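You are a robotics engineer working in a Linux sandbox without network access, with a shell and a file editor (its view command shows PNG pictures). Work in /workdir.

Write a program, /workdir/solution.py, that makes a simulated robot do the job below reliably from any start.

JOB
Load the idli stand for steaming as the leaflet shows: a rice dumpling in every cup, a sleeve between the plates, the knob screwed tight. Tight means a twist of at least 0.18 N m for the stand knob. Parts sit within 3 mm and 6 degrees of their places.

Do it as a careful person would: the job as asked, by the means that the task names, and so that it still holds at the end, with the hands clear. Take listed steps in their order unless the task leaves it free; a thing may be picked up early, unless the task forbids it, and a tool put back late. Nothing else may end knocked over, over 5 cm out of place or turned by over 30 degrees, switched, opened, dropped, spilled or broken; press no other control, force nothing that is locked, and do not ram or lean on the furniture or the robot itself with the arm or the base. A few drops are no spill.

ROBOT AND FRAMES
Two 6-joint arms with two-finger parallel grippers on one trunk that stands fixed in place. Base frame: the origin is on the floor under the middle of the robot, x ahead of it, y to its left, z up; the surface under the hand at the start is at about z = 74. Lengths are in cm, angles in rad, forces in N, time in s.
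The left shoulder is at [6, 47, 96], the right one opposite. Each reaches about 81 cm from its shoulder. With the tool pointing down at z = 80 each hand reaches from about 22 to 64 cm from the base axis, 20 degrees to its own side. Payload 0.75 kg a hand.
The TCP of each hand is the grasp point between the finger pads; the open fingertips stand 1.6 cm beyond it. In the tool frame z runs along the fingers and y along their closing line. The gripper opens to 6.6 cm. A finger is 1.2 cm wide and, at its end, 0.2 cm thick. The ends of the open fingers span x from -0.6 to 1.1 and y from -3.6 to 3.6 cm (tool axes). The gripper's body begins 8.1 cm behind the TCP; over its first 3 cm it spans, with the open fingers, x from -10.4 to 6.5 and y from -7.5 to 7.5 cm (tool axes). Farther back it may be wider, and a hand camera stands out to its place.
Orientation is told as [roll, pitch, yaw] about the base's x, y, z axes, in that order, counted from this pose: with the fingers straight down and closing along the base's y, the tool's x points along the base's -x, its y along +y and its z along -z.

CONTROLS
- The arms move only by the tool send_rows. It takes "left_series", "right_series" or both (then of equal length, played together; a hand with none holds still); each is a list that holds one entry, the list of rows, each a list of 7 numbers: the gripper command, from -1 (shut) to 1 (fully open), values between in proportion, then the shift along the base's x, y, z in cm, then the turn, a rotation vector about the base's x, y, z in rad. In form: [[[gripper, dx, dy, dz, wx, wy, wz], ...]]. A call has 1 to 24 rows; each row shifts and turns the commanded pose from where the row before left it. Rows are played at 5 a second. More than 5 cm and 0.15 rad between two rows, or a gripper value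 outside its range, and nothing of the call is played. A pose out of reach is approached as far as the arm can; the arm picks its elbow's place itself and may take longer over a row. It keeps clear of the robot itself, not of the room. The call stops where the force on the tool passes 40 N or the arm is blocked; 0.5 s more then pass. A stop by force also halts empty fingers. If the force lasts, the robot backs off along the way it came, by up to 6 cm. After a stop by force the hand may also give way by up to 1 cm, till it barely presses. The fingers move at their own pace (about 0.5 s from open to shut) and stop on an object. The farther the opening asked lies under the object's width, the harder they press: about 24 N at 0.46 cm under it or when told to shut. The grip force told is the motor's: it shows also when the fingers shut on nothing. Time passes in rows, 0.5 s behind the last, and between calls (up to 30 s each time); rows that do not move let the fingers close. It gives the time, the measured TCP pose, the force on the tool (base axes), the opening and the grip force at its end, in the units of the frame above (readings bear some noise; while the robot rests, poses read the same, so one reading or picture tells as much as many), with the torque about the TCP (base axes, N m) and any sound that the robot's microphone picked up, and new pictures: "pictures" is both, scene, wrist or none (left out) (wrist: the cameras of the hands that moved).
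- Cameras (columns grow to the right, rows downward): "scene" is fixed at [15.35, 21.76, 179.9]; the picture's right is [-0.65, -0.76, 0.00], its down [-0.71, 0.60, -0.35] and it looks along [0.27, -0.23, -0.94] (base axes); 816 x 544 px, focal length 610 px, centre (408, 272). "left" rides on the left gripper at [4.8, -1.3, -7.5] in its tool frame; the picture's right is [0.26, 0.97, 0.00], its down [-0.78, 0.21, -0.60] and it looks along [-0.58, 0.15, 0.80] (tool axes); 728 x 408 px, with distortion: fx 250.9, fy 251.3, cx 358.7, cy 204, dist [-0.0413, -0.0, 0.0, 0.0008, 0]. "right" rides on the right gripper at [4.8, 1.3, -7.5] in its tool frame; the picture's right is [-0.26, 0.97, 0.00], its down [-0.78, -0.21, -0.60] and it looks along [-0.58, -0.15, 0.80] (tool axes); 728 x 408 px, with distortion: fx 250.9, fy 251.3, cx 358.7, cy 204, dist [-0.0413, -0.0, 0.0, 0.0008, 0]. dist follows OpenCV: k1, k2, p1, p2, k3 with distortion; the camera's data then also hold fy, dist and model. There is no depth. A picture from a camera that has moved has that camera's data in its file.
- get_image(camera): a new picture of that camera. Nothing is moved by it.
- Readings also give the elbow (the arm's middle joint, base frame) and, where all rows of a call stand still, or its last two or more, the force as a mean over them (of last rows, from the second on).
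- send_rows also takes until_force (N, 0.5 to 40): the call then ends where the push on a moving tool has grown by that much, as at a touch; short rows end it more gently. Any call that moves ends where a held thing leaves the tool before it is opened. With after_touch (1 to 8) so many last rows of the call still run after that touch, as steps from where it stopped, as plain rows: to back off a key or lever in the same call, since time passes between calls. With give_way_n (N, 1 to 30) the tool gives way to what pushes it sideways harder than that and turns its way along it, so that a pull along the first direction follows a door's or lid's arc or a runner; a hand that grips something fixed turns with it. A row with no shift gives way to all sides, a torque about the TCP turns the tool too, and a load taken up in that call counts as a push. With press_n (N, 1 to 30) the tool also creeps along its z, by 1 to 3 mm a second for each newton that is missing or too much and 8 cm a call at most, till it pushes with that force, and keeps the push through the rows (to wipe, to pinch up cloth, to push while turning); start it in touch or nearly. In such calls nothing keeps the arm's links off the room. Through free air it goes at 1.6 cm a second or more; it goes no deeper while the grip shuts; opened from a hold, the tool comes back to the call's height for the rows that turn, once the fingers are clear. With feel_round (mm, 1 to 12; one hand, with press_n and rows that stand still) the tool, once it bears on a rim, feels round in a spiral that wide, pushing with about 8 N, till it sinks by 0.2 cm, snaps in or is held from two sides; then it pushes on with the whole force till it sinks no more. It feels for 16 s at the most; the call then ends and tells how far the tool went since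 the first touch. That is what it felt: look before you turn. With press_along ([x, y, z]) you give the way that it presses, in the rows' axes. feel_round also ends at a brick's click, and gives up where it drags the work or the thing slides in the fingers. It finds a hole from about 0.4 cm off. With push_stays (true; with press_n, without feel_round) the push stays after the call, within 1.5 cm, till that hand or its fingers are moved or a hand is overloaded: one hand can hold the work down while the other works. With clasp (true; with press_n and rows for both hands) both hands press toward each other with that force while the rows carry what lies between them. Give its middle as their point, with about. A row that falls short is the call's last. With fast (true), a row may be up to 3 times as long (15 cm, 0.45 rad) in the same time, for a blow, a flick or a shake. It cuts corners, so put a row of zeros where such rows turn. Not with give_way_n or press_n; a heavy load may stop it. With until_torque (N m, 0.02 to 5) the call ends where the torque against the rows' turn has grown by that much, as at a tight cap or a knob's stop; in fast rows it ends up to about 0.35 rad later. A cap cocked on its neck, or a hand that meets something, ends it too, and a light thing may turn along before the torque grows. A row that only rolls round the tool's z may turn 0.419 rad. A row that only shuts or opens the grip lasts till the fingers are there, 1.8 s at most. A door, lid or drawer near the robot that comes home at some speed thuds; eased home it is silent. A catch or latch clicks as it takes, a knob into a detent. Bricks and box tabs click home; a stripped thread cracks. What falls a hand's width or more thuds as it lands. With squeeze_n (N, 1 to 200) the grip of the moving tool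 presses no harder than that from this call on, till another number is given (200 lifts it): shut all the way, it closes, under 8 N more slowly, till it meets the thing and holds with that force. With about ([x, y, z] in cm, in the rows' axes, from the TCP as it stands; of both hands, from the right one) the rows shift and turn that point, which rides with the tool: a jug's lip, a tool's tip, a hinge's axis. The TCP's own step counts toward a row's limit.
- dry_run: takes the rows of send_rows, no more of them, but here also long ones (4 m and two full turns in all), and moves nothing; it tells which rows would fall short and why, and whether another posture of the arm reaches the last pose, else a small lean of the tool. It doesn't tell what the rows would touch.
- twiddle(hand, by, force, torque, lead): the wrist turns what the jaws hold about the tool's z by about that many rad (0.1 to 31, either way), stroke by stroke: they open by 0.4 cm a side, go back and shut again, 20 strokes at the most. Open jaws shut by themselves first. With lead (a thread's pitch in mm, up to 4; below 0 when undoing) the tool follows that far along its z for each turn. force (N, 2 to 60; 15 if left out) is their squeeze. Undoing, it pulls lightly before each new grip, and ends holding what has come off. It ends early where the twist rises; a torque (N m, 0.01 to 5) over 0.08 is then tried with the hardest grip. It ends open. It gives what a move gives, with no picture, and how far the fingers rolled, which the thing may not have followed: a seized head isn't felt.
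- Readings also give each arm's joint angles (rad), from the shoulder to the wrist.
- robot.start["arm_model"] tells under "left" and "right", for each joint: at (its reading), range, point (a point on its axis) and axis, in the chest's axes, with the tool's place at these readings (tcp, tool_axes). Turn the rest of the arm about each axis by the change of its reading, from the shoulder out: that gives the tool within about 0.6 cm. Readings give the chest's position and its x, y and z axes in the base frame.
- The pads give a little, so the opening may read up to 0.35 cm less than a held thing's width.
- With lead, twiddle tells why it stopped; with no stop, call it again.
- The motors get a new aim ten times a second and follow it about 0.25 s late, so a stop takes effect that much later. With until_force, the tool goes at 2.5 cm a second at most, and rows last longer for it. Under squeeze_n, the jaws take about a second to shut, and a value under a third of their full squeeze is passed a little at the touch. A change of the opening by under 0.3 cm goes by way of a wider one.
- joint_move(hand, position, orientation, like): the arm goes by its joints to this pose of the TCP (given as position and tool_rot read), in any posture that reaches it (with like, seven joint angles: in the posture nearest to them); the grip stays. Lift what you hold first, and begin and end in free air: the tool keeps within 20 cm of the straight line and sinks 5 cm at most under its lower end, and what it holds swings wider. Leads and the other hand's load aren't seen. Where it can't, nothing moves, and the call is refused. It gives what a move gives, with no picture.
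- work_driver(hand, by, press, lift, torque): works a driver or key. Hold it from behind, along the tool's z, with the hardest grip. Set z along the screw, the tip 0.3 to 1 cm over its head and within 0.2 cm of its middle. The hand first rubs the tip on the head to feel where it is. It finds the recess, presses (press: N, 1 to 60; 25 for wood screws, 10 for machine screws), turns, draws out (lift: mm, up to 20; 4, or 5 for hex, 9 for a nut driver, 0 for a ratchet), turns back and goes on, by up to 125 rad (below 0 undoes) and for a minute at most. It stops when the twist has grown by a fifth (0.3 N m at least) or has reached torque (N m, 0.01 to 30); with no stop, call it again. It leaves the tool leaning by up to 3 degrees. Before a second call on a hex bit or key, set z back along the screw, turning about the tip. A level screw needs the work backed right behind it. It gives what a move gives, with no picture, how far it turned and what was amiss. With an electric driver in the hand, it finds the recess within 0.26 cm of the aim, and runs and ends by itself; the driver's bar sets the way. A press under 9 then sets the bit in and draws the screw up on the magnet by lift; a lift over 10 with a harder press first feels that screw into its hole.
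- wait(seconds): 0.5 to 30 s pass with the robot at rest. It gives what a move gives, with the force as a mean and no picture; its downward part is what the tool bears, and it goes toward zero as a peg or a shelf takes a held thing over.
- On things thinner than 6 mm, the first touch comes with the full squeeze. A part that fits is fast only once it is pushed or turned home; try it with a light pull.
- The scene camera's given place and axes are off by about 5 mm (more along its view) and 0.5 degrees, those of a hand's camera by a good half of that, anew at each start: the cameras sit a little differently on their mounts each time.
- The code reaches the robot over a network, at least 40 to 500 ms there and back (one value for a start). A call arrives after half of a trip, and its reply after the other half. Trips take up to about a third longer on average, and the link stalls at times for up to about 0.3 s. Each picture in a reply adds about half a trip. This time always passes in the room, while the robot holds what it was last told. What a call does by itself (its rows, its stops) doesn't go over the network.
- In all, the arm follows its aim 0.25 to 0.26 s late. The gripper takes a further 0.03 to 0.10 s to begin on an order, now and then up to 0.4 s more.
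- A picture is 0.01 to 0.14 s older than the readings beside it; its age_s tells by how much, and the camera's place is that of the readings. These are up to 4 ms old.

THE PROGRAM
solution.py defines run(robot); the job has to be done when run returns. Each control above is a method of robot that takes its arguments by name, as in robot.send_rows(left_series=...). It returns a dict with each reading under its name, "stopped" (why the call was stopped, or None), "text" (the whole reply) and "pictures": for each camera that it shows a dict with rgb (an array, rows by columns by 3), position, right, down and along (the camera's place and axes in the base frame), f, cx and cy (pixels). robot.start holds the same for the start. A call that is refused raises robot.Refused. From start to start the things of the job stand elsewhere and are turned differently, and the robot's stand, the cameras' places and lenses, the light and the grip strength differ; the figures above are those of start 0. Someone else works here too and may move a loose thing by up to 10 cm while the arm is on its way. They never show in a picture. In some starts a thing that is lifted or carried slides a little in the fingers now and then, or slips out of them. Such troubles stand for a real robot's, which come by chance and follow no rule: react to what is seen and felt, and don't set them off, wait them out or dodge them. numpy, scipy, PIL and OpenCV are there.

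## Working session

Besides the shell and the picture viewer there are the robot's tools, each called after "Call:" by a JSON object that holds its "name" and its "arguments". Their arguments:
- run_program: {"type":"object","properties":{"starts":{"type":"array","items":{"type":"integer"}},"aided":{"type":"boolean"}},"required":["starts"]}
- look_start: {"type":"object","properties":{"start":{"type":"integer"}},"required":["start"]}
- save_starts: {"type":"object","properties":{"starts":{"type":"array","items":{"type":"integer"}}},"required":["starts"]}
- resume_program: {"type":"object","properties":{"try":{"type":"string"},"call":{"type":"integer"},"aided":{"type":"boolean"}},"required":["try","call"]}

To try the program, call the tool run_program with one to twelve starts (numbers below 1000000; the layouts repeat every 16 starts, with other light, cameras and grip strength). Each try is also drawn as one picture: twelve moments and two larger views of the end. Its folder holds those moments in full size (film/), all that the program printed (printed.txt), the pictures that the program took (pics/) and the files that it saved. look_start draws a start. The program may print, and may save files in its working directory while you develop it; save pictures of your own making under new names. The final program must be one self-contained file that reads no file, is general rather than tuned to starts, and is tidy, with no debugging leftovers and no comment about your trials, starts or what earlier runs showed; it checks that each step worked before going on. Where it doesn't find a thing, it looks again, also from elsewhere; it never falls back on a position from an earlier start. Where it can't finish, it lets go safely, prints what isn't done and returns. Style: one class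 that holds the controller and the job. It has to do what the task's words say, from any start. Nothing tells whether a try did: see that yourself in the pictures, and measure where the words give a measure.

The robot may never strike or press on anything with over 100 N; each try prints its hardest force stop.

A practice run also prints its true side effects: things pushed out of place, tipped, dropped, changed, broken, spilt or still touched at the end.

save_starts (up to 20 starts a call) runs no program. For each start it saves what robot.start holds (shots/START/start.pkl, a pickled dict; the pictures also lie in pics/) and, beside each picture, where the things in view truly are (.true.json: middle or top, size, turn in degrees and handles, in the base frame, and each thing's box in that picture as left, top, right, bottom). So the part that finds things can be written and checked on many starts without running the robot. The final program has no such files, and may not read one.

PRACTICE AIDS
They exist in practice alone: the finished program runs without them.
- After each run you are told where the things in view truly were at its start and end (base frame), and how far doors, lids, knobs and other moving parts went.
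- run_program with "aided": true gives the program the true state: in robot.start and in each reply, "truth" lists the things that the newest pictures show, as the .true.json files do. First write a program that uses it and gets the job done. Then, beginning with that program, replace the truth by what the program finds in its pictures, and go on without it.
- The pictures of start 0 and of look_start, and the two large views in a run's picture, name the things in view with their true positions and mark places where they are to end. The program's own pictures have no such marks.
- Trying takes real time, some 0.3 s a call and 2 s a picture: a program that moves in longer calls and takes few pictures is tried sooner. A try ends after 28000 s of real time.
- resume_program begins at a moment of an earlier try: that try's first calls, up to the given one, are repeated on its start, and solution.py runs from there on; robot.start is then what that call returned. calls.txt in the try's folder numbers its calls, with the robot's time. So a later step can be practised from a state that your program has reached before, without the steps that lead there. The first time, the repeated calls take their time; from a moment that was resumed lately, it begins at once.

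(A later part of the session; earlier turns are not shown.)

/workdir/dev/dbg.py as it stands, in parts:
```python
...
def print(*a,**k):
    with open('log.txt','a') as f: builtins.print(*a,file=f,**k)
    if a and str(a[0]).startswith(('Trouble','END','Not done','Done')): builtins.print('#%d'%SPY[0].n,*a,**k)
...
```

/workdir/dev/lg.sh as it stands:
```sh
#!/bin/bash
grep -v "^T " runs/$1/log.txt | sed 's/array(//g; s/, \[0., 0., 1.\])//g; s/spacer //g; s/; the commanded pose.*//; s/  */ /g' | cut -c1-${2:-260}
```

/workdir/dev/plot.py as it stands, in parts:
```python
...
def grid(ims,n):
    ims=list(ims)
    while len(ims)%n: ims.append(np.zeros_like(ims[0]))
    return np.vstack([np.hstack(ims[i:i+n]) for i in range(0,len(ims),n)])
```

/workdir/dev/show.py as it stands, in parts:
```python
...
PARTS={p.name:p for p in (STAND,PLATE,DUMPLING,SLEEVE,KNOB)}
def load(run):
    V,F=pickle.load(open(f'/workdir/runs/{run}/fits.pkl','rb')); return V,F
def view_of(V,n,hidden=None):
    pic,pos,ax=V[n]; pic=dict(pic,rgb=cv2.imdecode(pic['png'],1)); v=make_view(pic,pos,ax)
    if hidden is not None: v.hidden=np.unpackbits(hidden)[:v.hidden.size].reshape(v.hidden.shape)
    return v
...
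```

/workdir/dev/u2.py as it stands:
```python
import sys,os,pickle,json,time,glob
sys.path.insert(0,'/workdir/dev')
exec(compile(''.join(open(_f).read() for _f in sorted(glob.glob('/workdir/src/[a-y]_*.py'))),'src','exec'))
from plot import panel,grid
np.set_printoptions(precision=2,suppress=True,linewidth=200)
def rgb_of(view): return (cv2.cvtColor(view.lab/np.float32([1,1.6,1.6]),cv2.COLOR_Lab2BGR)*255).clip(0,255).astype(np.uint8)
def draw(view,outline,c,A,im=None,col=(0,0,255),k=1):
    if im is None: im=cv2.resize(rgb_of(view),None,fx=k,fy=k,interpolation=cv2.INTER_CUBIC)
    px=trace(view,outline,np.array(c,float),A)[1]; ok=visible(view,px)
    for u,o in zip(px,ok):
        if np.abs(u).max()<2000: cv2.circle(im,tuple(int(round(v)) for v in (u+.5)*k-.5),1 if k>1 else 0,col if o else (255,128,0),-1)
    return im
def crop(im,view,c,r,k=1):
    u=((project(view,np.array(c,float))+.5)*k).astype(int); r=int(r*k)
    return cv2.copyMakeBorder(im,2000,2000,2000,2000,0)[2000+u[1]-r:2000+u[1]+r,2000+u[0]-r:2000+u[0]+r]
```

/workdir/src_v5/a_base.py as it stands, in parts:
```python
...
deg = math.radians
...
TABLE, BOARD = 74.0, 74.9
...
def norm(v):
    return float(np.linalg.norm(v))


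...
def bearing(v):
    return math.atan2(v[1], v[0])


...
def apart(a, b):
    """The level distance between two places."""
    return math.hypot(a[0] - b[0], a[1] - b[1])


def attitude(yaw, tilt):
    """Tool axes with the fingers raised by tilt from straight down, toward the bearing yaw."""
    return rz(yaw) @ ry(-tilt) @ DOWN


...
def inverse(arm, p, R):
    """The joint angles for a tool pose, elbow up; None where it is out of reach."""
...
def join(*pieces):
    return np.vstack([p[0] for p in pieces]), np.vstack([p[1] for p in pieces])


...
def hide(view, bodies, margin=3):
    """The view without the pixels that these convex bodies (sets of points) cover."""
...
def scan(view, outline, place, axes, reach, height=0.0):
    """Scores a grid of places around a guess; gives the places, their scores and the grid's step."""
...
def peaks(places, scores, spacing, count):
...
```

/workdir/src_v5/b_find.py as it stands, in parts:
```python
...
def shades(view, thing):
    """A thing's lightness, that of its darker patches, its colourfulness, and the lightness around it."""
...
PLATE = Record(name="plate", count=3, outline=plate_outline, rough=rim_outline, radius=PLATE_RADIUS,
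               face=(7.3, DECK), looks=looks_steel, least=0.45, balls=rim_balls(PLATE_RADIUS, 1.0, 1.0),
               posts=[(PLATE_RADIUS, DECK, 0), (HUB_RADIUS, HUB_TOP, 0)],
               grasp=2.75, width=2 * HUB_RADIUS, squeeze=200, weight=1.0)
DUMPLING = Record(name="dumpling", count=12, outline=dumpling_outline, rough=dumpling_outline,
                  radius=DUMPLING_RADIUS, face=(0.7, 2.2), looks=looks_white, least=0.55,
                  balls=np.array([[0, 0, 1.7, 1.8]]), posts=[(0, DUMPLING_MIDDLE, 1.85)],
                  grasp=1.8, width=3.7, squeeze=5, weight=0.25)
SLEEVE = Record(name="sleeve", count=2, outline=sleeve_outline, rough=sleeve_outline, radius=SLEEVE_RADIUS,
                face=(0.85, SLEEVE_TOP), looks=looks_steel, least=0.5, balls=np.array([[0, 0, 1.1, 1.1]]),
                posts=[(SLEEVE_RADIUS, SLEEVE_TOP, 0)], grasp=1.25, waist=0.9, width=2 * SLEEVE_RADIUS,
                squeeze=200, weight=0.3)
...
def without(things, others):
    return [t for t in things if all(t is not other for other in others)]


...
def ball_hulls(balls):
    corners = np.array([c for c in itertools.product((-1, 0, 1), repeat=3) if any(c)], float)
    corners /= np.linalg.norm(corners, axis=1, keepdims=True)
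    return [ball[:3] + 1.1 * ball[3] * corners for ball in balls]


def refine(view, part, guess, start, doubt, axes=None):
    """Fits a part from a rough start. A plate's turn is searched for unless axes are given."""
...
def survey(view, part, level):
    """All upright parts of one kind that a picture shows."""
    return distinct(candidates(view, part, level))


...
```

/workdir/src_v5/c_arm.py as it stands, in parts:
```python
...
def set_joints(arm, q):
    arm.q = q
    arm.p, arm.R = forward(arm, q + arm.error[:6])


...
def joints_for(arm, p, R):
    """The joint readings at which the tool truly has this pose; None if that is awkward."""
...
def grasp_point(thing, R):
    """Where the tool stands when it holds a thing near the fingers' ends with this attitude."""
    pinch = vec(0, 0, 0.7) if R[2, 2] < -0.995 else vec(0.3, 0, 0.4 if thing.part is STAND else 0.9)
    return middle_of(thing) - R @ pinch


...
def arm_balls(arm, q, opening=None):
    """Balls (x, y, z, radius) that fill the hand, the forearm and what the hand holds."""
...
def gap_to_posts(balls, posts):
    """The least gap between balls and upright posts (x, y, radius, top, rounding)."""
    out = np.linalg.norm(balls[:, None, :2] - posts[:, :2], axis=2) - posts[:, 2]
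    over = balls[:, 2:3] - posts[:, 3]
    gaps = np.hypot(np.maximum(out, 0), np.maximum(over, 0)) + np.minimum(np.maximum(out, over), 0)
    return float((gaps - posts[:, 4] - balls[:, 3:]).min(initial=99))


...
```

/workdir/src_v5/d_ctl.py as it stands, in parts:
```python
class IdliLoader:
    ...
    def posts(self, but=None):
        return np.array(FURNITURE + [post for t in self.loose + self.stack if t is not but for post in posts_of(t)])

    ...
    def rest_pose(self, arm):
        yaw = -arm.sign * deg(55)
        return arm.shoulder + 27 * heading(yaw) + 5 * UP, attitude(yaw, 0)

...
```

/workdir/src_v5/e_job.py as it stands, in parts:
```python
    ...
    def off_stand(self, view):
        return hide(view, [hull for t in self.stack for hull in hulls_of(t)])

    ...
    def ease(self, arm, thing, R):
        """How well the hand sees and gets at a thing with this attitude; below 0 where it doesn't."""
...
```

```bash
cd /workdir; dev/lg.sh 026_start37 260 | sed -n '/== #406/,/== #442/p' | grep -v "dumpling \[\|plate \[" | head -20; cat > dev/r1.py <<'E'
import sys; sys.path.insert(0,'/workdir/dev')
from show import *
def restore(f):
    d=pickle.load(open(f,'rb')); x=object.__new__(IdliLoader); dec=lambda t:t and Record(**dict(t,part=PARTS[t['part']]))
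    x.arms=x.left,x.right=tuple(Record(**dict(a,held=dec(a['held']))) for a in d['arms']); x.scene_error=d['scene_error']; x.settled=d['settled']; x.touch_ups=d['touch_ups']
    for k in ('loose','stack','misses','lost'): setattr(x,k,[dec(t) for t in d.get(k,[])])
    return x
if __name__=='__main__':
    x=restore('runs/026_start37/state_434.pkl')
    s=[t for t in x.loose if t.part is SLEEVE][0]; print(s.place,x.right.shoulder,x.right.limits,x.right.error[:6])
    for arm in x.arms:
      for tilt in (48,51,54,57,60,63):
        R=attitude(bearing(s.place-arm.shoulder),deg(tilt)); p=grasp_point(s,R); q=inverse(arm,p,R)
        print(arm.name,tilt,None if q is None else q-arm.error[:6],x.ease(arm,s,R), None if q is None else gap_to_posts(arm_balls(arm,q-arm.error[:6],4.2),x.posts(but=s)))
    import json
    for f in sorted(glob.glob('shots/*/pics/*scene*.true.json'))[:16]:
        T=json.load(open(f)); T=T if isinstance(T,list) else T.get('things',T)
        print(f.split('/')[1],[(t['name'][-4:],t['centre'][:2],round(apart(t['centre'],x.right.shoulder))) for t in T if 'sleeve' in t['name'] or 'knob' in t['name']])
E
python3 dev/r1.py
```

```text
== #406 t=689 add_sleeve
 searched #415 t=705 [ 64.22 -10.6 74.99] False [('knob', [ 62.43, -18.14, 74.87])), ('sleeve', [ 64.19, -10.54, 74.86]))] missing [0, 0, 0, 0, 0]
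 #418 sleeve [ 64.19 -10.54 74.86] None
Trouble: the sleeve is not where it was.
== #418 t=711 recover
 searched #434 t=739 [ 64.19 -10.54 74.86] True [('knob', [ 62.43, -18.14, 74.87])), ('sleeve', [65.3 , -0.66, 74.88]))] missing [0, 0, 0, 0, 0]
== #434 t=739 add_sleeve
Trouble: the sleeve is out of the hands' reach.
== #434 t=739 recover
== #442 t=756 add_sleeve
[65.3  -0.66 74.88] [  6. -47.  96.] [[-3.05 -1.82  0.03 -3.05 -1.83 -3.05]
 [ 3.05  1.22  3.11  3.05  2.2   3.05]] [ 0.02  0.   -0.   -0.07  0.01 -0.  ]
left 48 None -9.0 None
left 51 [0.67 1.4  0.37 0.02 0.52 0.01] -9.0 1.3640059134839362
left 54 [0.67 1.34 0.52 0.02 0.37 0.01] -9.0 1.3731354160493225
left 57 [0.67 1.31 0.61 0.02 0.26 0.01] -9.0 1.2914835860025107
left 60 [0.67 1.29 0.68 0.02 0.15 0.01] -9.0 0.7636143185927977
left 63 [0.67 1.28 0.73 0.02 0.06 0.01] -9.0 0.23592795226677477
right 48 [0.64 1.35 0.43 0.07 0.52 0.  ] -9.0 1.3562916573887378
right 51 [0.64 1.3  0.57 0.07 0.38 0.  ] -9.0 1.364005913483922
right 54 [0.64 1.27 0.66 0.07 0.26 0.  ] -9.0 1.373135416049351
right 57 [0.64 1.25 0.73 0.07 0.16 0.  ] -9.0 1.2914835860024965
right 60 [0.64 1.24 0.78 0.07 0.06 0.  ] -9.0 0.7636143185927835
right 63 [ 0.64  1.24  0.82  3.21  0.01 -3.14] -9.0 0.2359279522668032
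0 [('eeve', [63.8, -14.6], 66), ('eeve', [64.0, -20.4], 64)]
1 [('eeve', [63.1, -3.8], 72), ('eeve', [64.7, -9.7], 70)]
10 [('eeve', [64.4, -7.7], 70), ('eeve', [62.9, -16.2], 65)]
11 [('eeve', [63.9, -11.0], 68), ('eeve', [64.3, -18.0], 65)]
12 [('eeve', [65.4, -11.5], 69), ('eeve', [65.3, -18.5], 66)]
13 [('eeve', [67.1, -12.4], 70), ('eeve', [65.2, -19.5], 65)]
14 [('eeve', [65.1, -5.0], 73), ('eeve', [65.1, -12.0], 69)]
15 [('eeve', [65.0, -11.8], 69), ('eeve', [65.4, -18.8], 66)]
2 [('eeve', [64.4, -12.3], 68), ('eeve', [63.9, -17.8], 65)]
3 [('eeve', [65.6, -4.4], 73), ('eeve', [65.7, -11.4], 70)]
4 [('eeve', [63.9, -8.6], 69), ('eeve', [64.8, -17.5], 66)]
5 [('eeve', [64.3, -3.2], 73), ('eeve', [64.2, -10.2], 69)]
6 [('eeve', [64.9, -6.5], 71), ('eeve', [64.7, -13.5], 68)]
7 [('eeve', [64.6, -10.3], 69), ('eeve', [63.4, -17.7], 64)]
8 [('eeve', [64.9, -15.6], 67), ('eeve', [64.4, -22.6], 63)]
9 [('eeve', [65.2, -11.3], 69), ('eeve', [64.9, -18.3], 66)]
```

```bash
cd /workdir; grep -h "force on the tool passed" runs/02[1-6]_*/log.txt | sed 's/.*limit at //; s/ N.*//' | sort -n | uniq -c | tr '\n' ';'; echo; grep -l "force on the tool passed" runs/02[1-6]_*/log.txt; dev/lg.sh 026_start47 260 | sed -n '/== #909/,/== #1021/p' | grep -v "dumpling \[\|plate \[" | tail -14;  dev/lg.sh 026_start39 200 | sed -n '/== #143/,/== #197/p' | grep -v "dumpling \[" ; dev/lg.sh 026_start44 200 | sed -n '/== #251/,/== #306/p' | grep -v "dumpling \["; dev/lg.sh 026_start34 200 | sed -n '/== #425/,/== #438/p' | grep -v "dumpling \["; dev/lg.sh 026_start47 200 | sed -n '/== #143/,/== #161/p' | head -5
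```

```text
      3 40;      2 41;      1 43;      3 44;      7 46;      7 47;      5 48;      1 49;      2 50;      1 56;      1 57;      2 60;      1 63;      1 94;
runs/021_start13/log.txt
runs/021_start3/log.txt
runs/025_start9/log.txt
runs/026_start38/log.txt
runs/026_start47/log.txt
 SHIFT #1001 ('idli plate', 84) (30.7, -2.1, 100.0) -> (30.7, -2.2, 175.0) ['attempt', 'add_knob', 'carry']
Trouble: the right arm was stopped.
== #1001 t=1718 recover
 SHIFT #1005 ('idli stand', 85) (30.8, -1.9, -32.0) -> (30.5, -2.5, -33.0) ['attempt', 'recover', 'free']
 SHIFT #1005 ('idli plate', 80) (30.9, -1.9, 130.0) -> (30.5, -2.7, 130.0) ['attempt', 'recover', 'free']
 SHIFT #1005 ('idli plate', 85) (30.6, -1.8, 175.0) -> (30.4, -2.5, 175.0) ['attempt', 'recover', 'free']
 SHIFT #1006 ('idli stand', 84) (30.7, -2.2, -32.0) -> (30.5, -2.7, -33.0) ['recover', 'free', 'jump']
 SHIFT #1006 ('idli plate', 80) (30.5, -2.7, 130.0) -> (30.4, -2.9, 130.0) ['recover', 'free', 'jump']
 SHIFT #1006 ('idli plate', 85) (30.4, -2.5, 175.0) -> (30.4, -2.7, 175.0) ['recover', 'free', 'jump']
 #1007 send_rows stopped in row 21 (right hand): the force on the tool passed its limit at 94 N (the readings are from after the stop)
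Trouble: the right arm was stopped.
== #1007 t=1728 recover
Trouble: the stand is not where it was.
== #1021 t=1748 recover
== #143 t=250 add_dumpling
 #154 plate [30.98 -2.26 75.8 ] None
 #154 plate [30.98 -2.26 75.8 ] None
Trouble: the stand is not where it was.
== #154 t=270 recover
 #170 plate [30.98 -2.26 75.8 ] ('d', [0.17, 0.13, -0.1], 'q 0.76 seen 0.65', [-0.1, 0.1, 14.9])
 #170 plate [30.98 -2.26 75.8 ] ('d', [0.17, 0.13, -0.1], 'q 0.77 seen 0.65', [-0.1, 0.1, 14.9])
== #170 t=297 add_dumpling
 #179 plate [31.15 -2.13 75.8 ] None
 #179 plate [31.15 -2.13 75.8 ] None
Trouble: the stand is not where it was.
== #179 t=313 recover
 #197 plate [31.15 -2.13 75.8 ] ('d', [-0.07, -0.07, -0.05], 'q 0.75 seen 0.69', [0.3, -0.3, 15.5])
 #197 plate [31.15 -2.13 75.8 ] ('d', [-0.07, -0.07, -0.05], 'q 0.75 seen 0.70', [0.3, -0.3, 15.5])
== #197 t=346 add_dumpling
== #251 t=446 add_sleeve
 searched #260 t=464 [ 63.83 -25.79 74.87] False [('knob', [ 64.02, -25.71, 74.76])), ('sleeve', [ 65.5 , -17.72, 74.85]))] missing [0, 0, 0, 1, 0]
 #263 sleeve [ 65.5 -17.72 74.85] ('d', [-0.06, 0.01, -0.05], 'q 0.87 seen 1.00', [-0.0, -0.2, -0.0])
 took t=476.8 sleeve [ 65.45 -17.71 74.8 ] yaw -4 tilt 42 w 2.1 [(65.4, -11.6, 75.8, 89.0, 0), (65.2, -18.6, 78.1, 89.0, 1)]
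 #270 sleeve [ 31.08 -16.07 93.19] ('d', [-0.08, -0.15, -0.89], 'q 0.63 seen 0.66', [-1.1, 0.9, 92.5])
 #270 sleeve [ 31.08 -16.28 93.21] ('d', [-0.06, -0.24, -0.86], 'q 0.65 seen 0.63', [-7.7, 8.6, 92.2])
 #270 sleeve [ 31.09 -15.85 93.21] None
 #270 plate [31. -1.8 75.8] ('d', [-0.06, -0.16, -0.2], 'q 0.82 seen 0.52', [0.1, 0.3, 16.2])
 #270 plate [31. -1.8 75.8] ('d', [-0.06, -0.16, -0.2], 'q 0.81 seen 0.52', [0.1, 0.3, 16.2])
 #274 sleeve [31.09 -1.74 91.89] ('d', [-0.09, -0.39, -0.68], 'q 0.62 seen 0.60', [0.3, -1.6, 92.7])
 #274 sleeve [31.09 -1.95 91.91] ('d', [-0.06, -0.24, -0.86], 'q 0.70 seen 0.63', [-7.8, 8.9, 92.4])
 #274 rod [31. -1.8 90.3] ('d', [-0.12, 0.02, 0.0], 'q 0.58 seen 0.00', [0.0, 0.0, 0.0])
 PUSH #277 sleeve 0.6:[-0.03 0.08 0.03][[0.1, 0.8])] -1.0:[-0.05 0.37 1.03][[0.1, 1. ])]
 PUSHED False
 #280 sleeve [ 30.78 -15.89 93.03] ('d', [-0.02, 0.26, -0.23], 'q 0.83 seen 0.66', [-7.9, 10.8, 92.4])
 #280 plate [31. -1.8 75.8] ('d', [-0.07, -0.21, -0.15], 'q 0.83 seen 0.50', [0.0, 0.2, 16.1])
 #280 plate [31. -1.8 75.8] ('d', [-0.07, -0.21, -0.15], 'q 0.83 seen 0.50', [0.0, 0.2, 16.1])
 #283 sleeve [31.08 -1.78 91.8 ] ('d', [0.04, -0.04, -0.03], 'q 0.69 seen 0.71', [-0.9, 0.4, 92.6])
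 #283 rod [31. -1.8 90.3] ('d', [-0.12, 0.02, 0.0], 'q 0.60 seen 0.00', [0.0, 0.0, 0.0])
 PUSH #286 sleeve 0.6:[-0.06 0.04 -0.06][[0.1, 0.5])] -1.0:[0.02 0.3 0.82][[0.1, 0.6])]
 PUSHED False
 #289 sleeve [ 30.92 -15.91 93.18] ('d', [-0.02, -0.08, 0.02], 'q 0.57 seen 0.69', [-1.6, -0.1, 92.8])
 #289 sleeve [ 30.91 -16.13 93.2 ] ('d', [-0.0, 0.08, -0.17], 'q 0.61 seen 0.71', [-8.7, 8.5, 92.3])
 #289 sleeve [ 30.92 -15.7 93.2 ] None
 #289 plate [31. -1.8 75.8] None
 #289 plate [31. -1.8 75.8] None
Trouble: the stand is not where it was.
== #289 t=514 recover
 set aside #302 sleeve [ 30. -22. 74.] [(29.9, -22.0, 74.9, -112.0, 0)]
 #306 plate [31. -1.8 75.8] ('d', [-0.11, -0.08, -0.23], 'q 0.76 seen 0.66', [0.2, -0.4, 16.7])
 #306 plate [31. -1.8 75.8] ('d', [-0.11, -0.08, -0.23], 'q 0.76 seen 0.66', [0.2, -0.4, 16.7])
== #306 t=541 centre_dumpling
== #425 t=752 add_plate
 #429 plate [62.34 34.2 75.08] None
Trouble: the plate is not where it was.
== #429 t=760 recover
 #438 plate [31.21 -2.02 85.8 ] None
 #438 plate [31.21 -2.02 80.8 ] ('d', [-0.01, -0.0, -0.11], 'q 0.84 seen 0.53', [-0.1, -0.2, 59.3])
 #438 plate [31.21 -2.02 80.8 ] ('d', [-0.01, -0.0, -0.12], 'q 0.84 seen 0.53', [-0.1, -0.2, 59.3])
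== #438 t=776 add_plate
== #143 t=251 add_dumpling
 #146 dumpling [ 57.5 -17.28 74.82] ('d', [0.31, 0.87, 0.2], 'q 0.96 seen 1.00', [-0.0, 0.0, 0.0])
Trouble: the dumpling was not gripped well.
== #152 t=268 recover
 #161 plate [31.06 -2.26 75.8 ] ('d', [-0.01, 0.09, -0.41], 'q 0.77 seen 0.71', [-0.2, -0.2, 15.6])
```

```bash
cd /workdir; cat > dev/v1.py <<'E'
import sys; sys.path.insert(0,'/workdir/dev')
from show import *
ims=[]
for run,n in (('026_start39',154),('026_start44',289),('026_start35',643),('026_start36',644)):
    V,F=load(run); fs=[f for f in F if f[0]==n and f[1]=='plate']; _,name,guess,f,hid,extra=fs[0]
    v=view_of(V,n,hid); axes=extra[0][3]
    places,scores,step=scan(v,plate_outline,guess,axes,1.2,.5)
    gs=[refine(v,PLATE,guess,s,[1.2,1.2,.5,.01,.01,.1],axes) for s in peaks(places,scores,3*step,3)]
    for g in gs: print(run,n,g.place-guess,'q %.2f seen %.2f'%(g.quality,g.seen),shades(v,g))
    im=rgb_of(v); im[v.hidden>0]=im[v.hidden>0]*[.7,1,.7]; g=max(gs,key=lambda g:g.quality); ims.append(draw(v,plate_outline,g.place,g.axes,im))
cv2.imwrite('dev/a.png',grid(ims,2))
E
python3 dev/v1.py
```

```text
026_start39 154 [ 0.02 -0.02 -0.08] q 0.72 seen 0.29 namespace(light=np.float32(47.85482), dark=np.float32(24.193176), colour=np.float32(0.13164632), around=np.float32(23.154316))
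026_start39 154 [-0.1  -0.04  0.17] q 0.38 seen 0.29 namespace(light=np.float32(42.819977), dark=np.float32(24.836884), colour=np.float32(0.11403136), around=np.float32(23.198715))
026_start39 154 [ 0.02 -0.02 -0.09] q 0.65 seen 0.29 namespace(light=np.float32(47.858788), dark=np.float32(24.192308), colour=np.float32(0.13163881), around=np.float32(23.129091))
026_start44 289 [-0.18 -0.15 -0.32] q 0.58 seen 0.22 namespace(light=np.float32(56.092407), dark=np.float32(33.048717), colour=np.float32(0.17049609), around=np.float32(30.892488))
026_start44 289 [-0.19 -0.15 -0.31] q 0.56 seen 0.21 namespace(light=np.float32(56.13498), dark=np.float32(32.3703), colour=np.float32(0.17047079), around=np.float32(30.891582))
026_start44 289 [-0.18 -0.14 -0.31] q 0.59 seen 0.22 namespace(light=np.float32(56.06478), dark=np.float32(33.26903), colour=np.float32(0.1706862), around=np.float32(30.895891))
026_start35 643 [-0.07  0.11 -0.11] q 0.71 seen 0.24 namespace(light=np.float32(58.97694), dark=np.float32(40.549053), colour=np.float32(0.14173007), around=np.float32(36.96253))
026_start35 643 [-0.04  0.19 -0.25] q 0.46 seen 0.23 namespace(light=np.float32(61.197754), dark=np.float32(40.760048), colour=np.float32(0.13278387), around=np.float32(38.277935))
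026_start35 643 [-0.07  0.11 -0.11] q 0.71 seen 0.24 namespace(light=np.float32(58.92572), dark=np.float32(40.595463), colour=np.float32(0.14191864), around=np.float32(37.006622))
026_start36 644 [-0.06 -0.01 -0.37] q 0.56 seen 0.22 namespace(light=np.float32(57.541656), dark=np.float32(46.795784), colour=np.float32(0.11805649), around=np.float32(36.728203))
026_start36 644 [-0.07  0.26 -0.36] q 0.27 seen 0.23 namespace(light=np.float32(53.881176), dark=np.float32(49.22777), colour=np.float32(0.08918492), around=np.float32(38.466965))
026_start36 644 [ 0.03 -0.05 -0.23] q 0.42 seen 0.24 namespace(light=np.float32(56.834354), dark=np.float32(44.05761), colour=np.float32(0.10361439), around=np.float32(33.9918))
```

View /workdir/dev/a.png

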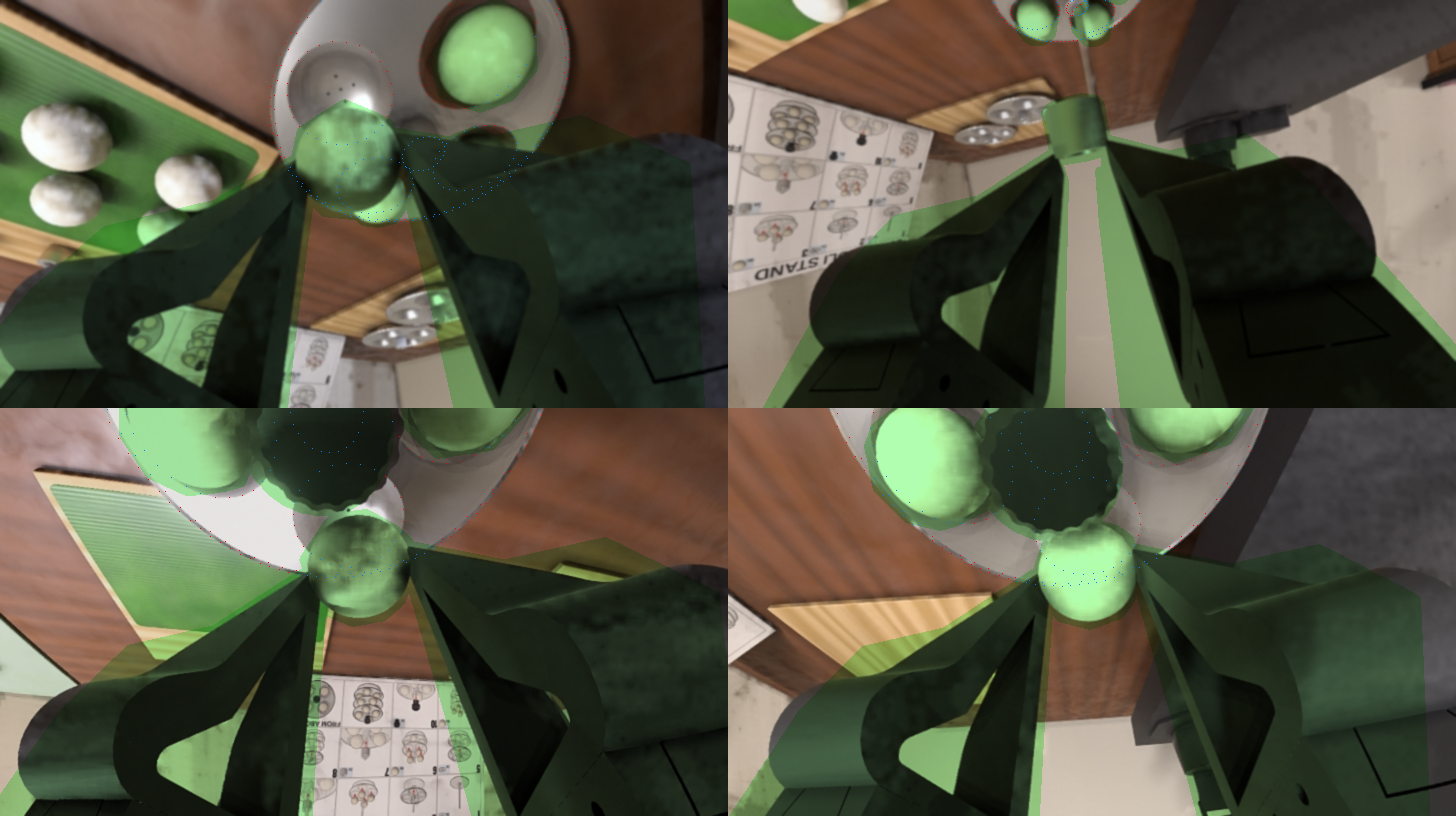

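```bash
cd /workdir; cat > dev/v2.py <<'E'
import sys; sys.path.insert(0,'/workdir/dev')
from show import *
for part in ('sleeve','knob'):
  print(part)
  for run in sorted(glob.glob('runs/026_*')):
    V,F=load(run[5:]); o=[]; last=None
    for n,name,guess,f,hid,extra in F:
        if name==part and extra[0][:2]==(.6,.8):
            o.append(('|%d '%n if n!=last else '/')+('None' if not f else '%.2f'%f[2]+('' if norm(f[0]-guess)<.3 else '(%.1f,%.1f,%.1f)'%tuple(f[0]-guess)))); last=n
    print(run[9:],''.join(o))
E
python3 dev/v2.py; python3 dev/show.py 026_start44 270,274,280,283 3.2 60
```

```text
sleeve
start32 |278 0.80|280 0.87|465 0.80|468 0.83
start33 |184 0.80|186 0.85|369 0.89|373 0.83
start34 |219 0.91|222 0.96|408 0.96|411 0.96
start35 |209 0.96|212 0.93|333 0.89|335 0.92
start36 |175 0.88|178 0.88|342 0.89|344 0.90
start37 |291 0.91|294 0.90
start38 |237 0.82|240 0.77
start39 |272 0.86|274 0.80|391 0.78|393 0.93
start44 |270 0.63(-0.1,-0.1,-0.9)/0.65(-0.1,-0.2,-0.9)/None|274 0.62(-0.1,-0.4,-0.7)/0.70(-0.1,-0.2,-0.9)|280 0.83(-0.0,0.3,-0.2)|283 0.69|289 0.57/0.61/None|333 0.83|336 0.76|483 0.80|485 0.80
start45 |184 0.92|186 0.82|335 0.92|337 0.84
start46 |236 0.91|238 0.93|373 0.88|375 0.79
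start47 |317 0.79|319 0.80|530 0.84|532 0.82
knob
start32 |621 0.81
start33 |510 0.91|518 0.85(-0.0,0.0,-0.6)
start34 |601 0.88
start35 |495 0.88
start36 |494 0.81
start37 
start38 
start39 |565 0.74
start44 |653 0.78
start45 |557 0.85
start46 |528 0.75
start47 |722 0.79
```

View /workdir/dev/a.png

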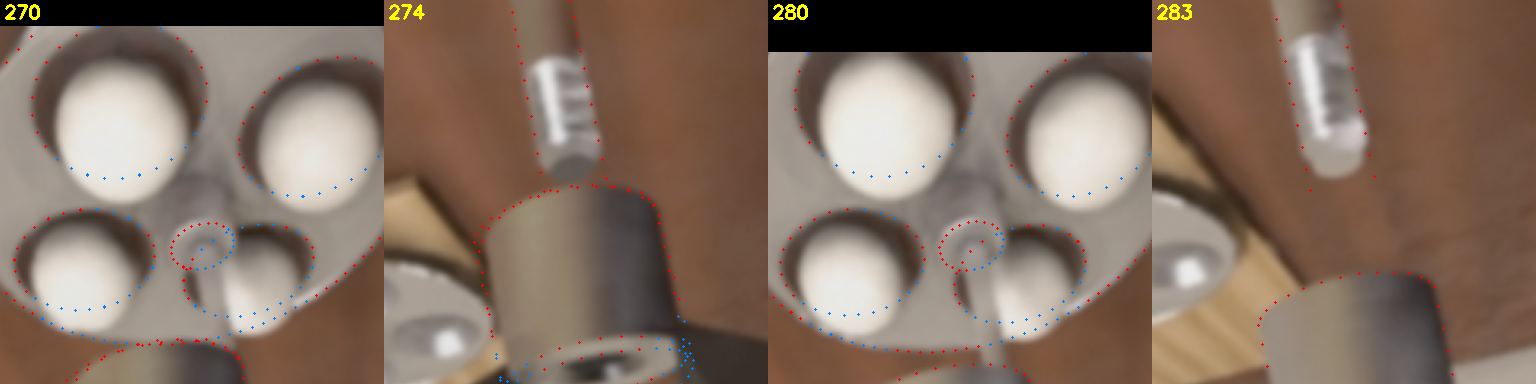

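```bash
cd /workdir; for a in "35 716 940" "45 718 911" "34 822 992"; do set -- $a; echo "--- $1"; dev/lg.sh 026_start$1 170 | sed -n "/== #$2/,/== #$3/p" | grep -v " 8[56]\.[0-9 ]*\] \| 89\.[0-9 ]*\] \|SHIFT" | head -34; done
```

```text
--- 35
== #716 t=1145 add_dumpling
 #720 dumpling [ 29.73 -21.59 74.84] ('d', [0.14, -0.38, -0.68], 'q 0.93 seen 1.00', [0.0, -0.0, -0.0])
 took t=1163.2 dumpling [ 29.88 -21.96 74.16] yaw -43 tilt 12 w 3.58 [(29.7, -21.7, 78.8, -173.0, 0)]
 #728 dumpling [34.29 -1.74 90.1 ] ('d', [0.02, 0.05, -0.11], 'q 0.94 seen 0.65', [0.1, -0.0, 71.4])
Trouble: the stand is not where it was.
== #728 t=1169 recover
 set aside #741 dumpling [ 30. -22. 74.] [(29.7, -21.8, 75.7, 169.0, 0)]
== #745 t=1196 add_dumpling
 searched #754 t=1211 [53. -6.5 74.9] True [] missing [0, 0, 0, 0, 0]
 #758 dumpling [71.35 29.51 74.91] None
Trouble: the dumpling is not where it was.
== #758 t=1220 recover
 searched #777 t=1254 [71.35 29.51 74.91] True [] missing [0, 0, 1, 0, 0]
== #777 t=1254 add_dumpling
 searched #786 t=1272 [66. 31. 74.9] True [] missing [0, 0, 0, 0, 0]
 #789 dumpling [71.49 15.59 75.08] None
Trouble: the dumpling is not where it was.
== #789 t=1275 recover
 searched #806 t=1303 [71.49 15.59 75.08] True [] missing [0, 0, 1, 0, 0]
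== #806 t=1303 add_dumpling
 searched #815 t=1320 [66. 18.5 74.9] True [] missing [0, 0, 1, 0, 0]
 searched #822 t=1332 [66. 31. 74.9] True [] missing [0, 0, 1, 0, 0]
 searched #829 t=1345 [53. 18.5 74.9] True [] missing [0, 0, 1, 0, 0]
 searched #837 t=1360 [53. 6. 74.9] True [] missing [0, 0, 0, 0, 0]
 #841 dumpling [71.11 30.32 74.88] None
Trouble: the dumpling is not where it was.
== #841 t=1370 recover
 searched #858 t=1399 [71.11 30.32 74.88] True [] missing [0, 0, 1, 0, 0]
== #858 t=1399 add_dumpling
 searched #867 t=1417 [66. 31. 74.9] True [] missing [0, 0, 1, 0, 0]
 searched #874 t=1429 [66. 18.5 74.9] True [] missing [0, 0, 1, 0, 0]
 searched #881 t=1442 [66. 43.5 74.9] True [] missing [0, 0, 1, 0, 0]
 searched #888 t=1454 [53. 31. 74.9] True [] missing [0, 0, 1, 0, 0]
 searched #895 t=1467 [53. 18.5 74.9] True [] missing [0, 0, 1, 0, 0]
--- 45
== #718 t=1183 add_dumpling
 searched #727 t=1198 [40. -6.5 74.9] True [] missing [0, 0, 0, 0, 0]
 #731 dumpling [62.09 42.13 74.98] None
Trouble: the dumpling is not where it was.
== #731 t=1208 recover
== #740 t=1222 add_dumpling
 #743 dumpling [ 41.64 -10.6 74.92] None
Trouble: the dumpling is not where it was.
== #743 t=1229 recover
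 searched #759 t=1255 [ 41.64 -10.6 74.92] True [] missing [0, 0, 1, 0, 0]
== #759 t=1255 add_dumpling
 searched #768 t=1271 [40. -6.5 74.9] True [] missing [0, 0, 0, 0, 0]
 #771 dumpling [ 29.88 -21.77 74.7 ] ('d', [-0.01, -0.24, -0.53], 'q 0.93 seen 1.00', [-0.0, -0.0, -0.0])
 took t=1283.1 dumpling [ 29.87 -22.01 74.18] yaw -43 tilt 12 w 3.52 [(30.8, -21.8, 78.8, -88.0, 1)]
 #777 dumpling [35.26 -0.02 90.02] ('d', [0.02, 0.04, -0.09], 'q 0.91 seen 0.65', [0.5, 0.1, 61.8])
Trouble: the stand is not where it was.
== #777 t=1288 recover
 set aside #789 dumpling [ 30. -22. 74.] [(31.0, -21.8, 75.7, -103.0, 0)]
== #793 t=1315 add_dumpling
 #796 dumpling [ 30.12 -21.76 74.81] ('d', [0.01, -0.21, -0.66], 'q 0.95 seen 1.00', [-0.0, -0.0, -0.0])
 took t=1330.0 dumpling [ 30.13 -21.97 74.15] yaw -44 tilt 12 w 3.6 [(31.2, -21.7, 78.7, -103.0, 0)]
 #803 dumpling [35.05 -0.35 90.24] ('d', [0.03, 0.04, -0.06], 'q 0.93 seen 0.70', [0.1, -0.6, 61.5])
Trouble: the stand is not where it was.
== #803 t=1335 recover
 set aside #815 dumpling [ 30. -22. 74.] [(30.8, -21.9, 75.7, -118.0, 0)]
== #819 t=1362 add_dumpling
 #822 dumpling [ 41.63 -10.58 74.94] None
Trouble: the dumpling is not where it was.
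== #822 t=1369 recover
 searched #838 t=1395 [ 41.63 -10.58 74.94] True [] missing [0, 0, 0, 0, 0]
== #838 t=1395 add_dumpling
 #842 dumpling [65.91 15.81 74.94] None
Trouble: the dumpling is not where it was.
== #842 t=1404 recover
--- 34
== #822 t=1398 recover
 set aside #835 dumpling [ 30. -22. 74.] [(30.2, -21.9, 75.7, -130.0, 0)]
== #841 t=1435 add_dumpling
 searched #850 t=1451 [53. -6.5 74.9] True [] missing [0, 0, 0, 0, 0]
Trouble: the dumpling is out of the hands' reach.
== #850 t=1451 recover
== #860 t=1468 add_dumpling
 searched #869 t=1484 [53. -6.5 74.9] True [] missing [0, 0, 0, 0, 0]
Trouble: the dumpling is out of the hands' reach.
== #869 t=1484 recover
== #879 t=1502 add_dumpling
 searched #888 t=1518 [53. -6.5 74.9] True [] missing [0, 0, 0, 0, 0]
Trouble: the dumpling is out of the hands' reach.
== #888 t=1518 recover
== #898 t=1536 add_dumpling
 searched #907 t=1552 [53. -6.5 74.9] True [] missing [0, 0, 0, 0, 0]
 #911 dumpling [71.02 21.22 74.62] None
Trouble: the dumpling is not where it was.
== #911 t=1561 recover
 searched #930 t=1597 [71.02 21.22 74.62] True [] missing [0, 0, 1, 0, 0]
== #930 t=1597 add_dumpling
 searched #939 t=1614 [66. 18.5 74.9] True [] missing [0, 0, 1, 0, 0]
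 searched #946 t=1628 [66. 31. 74.9] True [] missing [0, 0, 1, 0, 0]
 searched #953 t=1641 [53. 18.5 74.9] True [] missing [0, 0, 1, 0, 0]
 searched #960 t=1656 [53. 31. 74.9] True [] missing [0, 0, 1, 0, 0]
 searched #967 t=1671 [66. 43.5 74.9] True [] missing [0, 0, 1, 0, 0]
 searched #973 t=1684 [53. 6. 74.9] True [] missing [0, 0, 0, 0, 0]
 #977 dumpling [70.83 21.6 74.85] ('d', [2.06, 0.24, 0.86], 'q 0.59 seen 1.00', [-0.0, 0.0, 0.0])
Trouble: the dumpling was not gripped well.
== #981 t=1704 recover
== #992 t=1724 add_dumpling
```

```bash
cd /workdir; cat > dev/v3.py <<'E'
import sys; sys.path.insert(0,'/workdir/dev')
from r1 import *
from multiprocessing import Pool
def one(run):
    V,F=load(run[5:]); out=[]
    states=sorted(int(f.split('_')[-1][:-4]) for f in glob.glob(run+'/state_*.pkl'))
    for n in [n for n in V if V[n][1][2]>150 and n>20][:14:2]:
        s=[k for k in states if k<=n]
        if not s: continue
        x=restore(run+'/state_%d.pkl'%s[-1]); v=view_of(V,n)
        for a in x.arms: a.held=None; set_joints(a,joints_for(a,*x.rest_pose(a)))
        v=x.off_stand(hide(v,[h for a in x.arms for h in ball_hulls(arm_balls(a,a.q))]))
        fs=survey(v,DUMPLING,BOARD); known=[t for t in x.loose if t.part is DUMPLING]
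        good=[f for f in fs if any(apart(f.place,t.place)<1.5 for t in known)]
        bad=[f for f in without(fs,good) if all(apart(f.place,t.place)>8 for t in x.loose if t.part is PLATE)]
        out.append('%s %d known %d found %d min %s | '%(run[14:],n,len(known),len(good),np.round(sorted(f.quality for f in good)[:2],2))+' '.join('(%.0f,%.0f) %.2f'%(*f.place[:2],f.quality) for f in bad))
    return out
if __name__=='__main__':
    for o in Pool(2).map(one,sorted(glob.glob('runs/026_*'))): print('\n'.join(o))
E
time python3 dev/v3.py
```

```text
32 28 known 12 found 12 min [0.56 0.81] | 
32 179 known 8 found 8 min [0.84 0.88] | 
32 203 known 8 found 8 min [0.81 0.88] | 
32 244 known 8 found 8 min [0.84 0.89] | 
32 260 known 8 found 8 min [0.81 0.91] | 
32 446 known 4 found 4 min [0.91 0.92] | 
33 28 known 10 found 10 min [0.84 0.84] | 
33 202 known 8 found 5 min [0.87 0.89] | (57,-20) 0.99
34 28 known 12 found 12 min [0.9  0.93] | 
34 436 known 4 found 4 min [0.95 0.95] | 
34 807 known 0 found 0 min [] | (30,-22) 0.88
34 843 known 0 found 0 min [] | 
34 862 known 0 found 0 min [] | 
34 881 known 0 found 0 min [] | 
34 900 known 0 found 0 min [] | 
35 28 known 12 found 12 min [0.92 0.92] | 
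35 192 known 8 found 8 min [0.92 0.92] | 
35 686 known 0 found 0 min [] | (30,-21) 0.89
35 743 known 0 found 0 min [] | 
35 765 known 0 found 0 min [] | 
35 796 known 0 found 0 min [] | 
35 848 known 0 found 0 min [] | 
36 28 known 11 found 11 min [0.86 0.91] | 
36 291 known 4 found 4 min [0.86 0.89] | (50,-18) 0.88
36 659 known 0 found 0 min [] | 
36 698 known 0 found 0 min [] | (30,-22) 0.77
36 736 known 0 found 0 min [] | 
36 800 known 0 found 0 min [] | (30,-22) 0.79
36 861 known 0 found 0 min [] | (30,-22) 0.79
37 28 known 12 found 12 min [0.89 0.9 ] | 
37 197 known 8 found 8 min [0.91 0.92] | 
37 256 known 8 found 8 min [0.94 0.94] | 
37 272 known 8 found 8 min [0.91 0.94] | 
37 425 known 4 found 4 min [0.91 0.96] | 
37 448 known 4 found 4 min [0.91 0.91] | 
37 466 known 4 found 4 min [0.89 0.91] | 
38 28 known 11 found 11 min [0.6  0.68] | 
38 131 known 10 found 10 min [0.68 0.92] | 
38 371 known 4 found 2 min [0.69 0.94] | 
39 28 known 12 found 12 min [0.89 0.92] | 
39 195 known 8 found 8 min [0.87 0.9 ] | 
39 233 known 8 found 7 min [0.85 0.92] | 
39 495 known 0 found 0 min [] | (31,-21) 0.86
44 28 known 12 found 12 min [0.61 0.89] | 
44 176 known 8 found 8 min [0.9 0.9] | 
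44 200 known 8 found 8 min [0.9 0.9] | 
44 304 known 8 found 7 min [0.9  0.93] | (60,-30) 0.90
44 634 known 0 found 0 min [] | 
45 28 known 12 found 12 min [0.62 0.88] | (52,32) 0.57
45 277 known 5 found 5 min [0.88 0.94] | (51,-19) 0.94
45 412 known 2 found 1 min [0.9] | (40,-10) 0.89
45 720 known 0 found 0 min [] | 
45 750 known 0 found 0 min [] | 
45 791 known 0 found 0 min [] | (30,-22) 0.84
45 829 known 0 found 0 min [] | (42,-11) 0.57
46 28 known 12 found 12 min [0.88 0.91] | 
46 355 known 4 found 4 min [0.87 0.94] | 
47 28 known 12 found 12 min [0.85 0.9 ] | (53,35) 0.61
47 180 known 8 found 8 min [0.88 0.92] | (61,-12) 0.90
47 245 known 8 found 8 min [0.88 0.92] | (41,-9) 0.56
47 279 known 8 found 8 min [0.88 0.9 ] | 
47 468 known 4 found 4 min [0.9  0.93] | (51,-13) 0.93 (41,-9) 0.58
47 880 known 0 found 0 min [] | 
47 1015 known 0 found 0 min [] | (30,-32) 0.73 (36,-27) 0.64 (26,-26) 0.56
real	0m17.104s
user	0m32.543s
sys	0m0.477s
```

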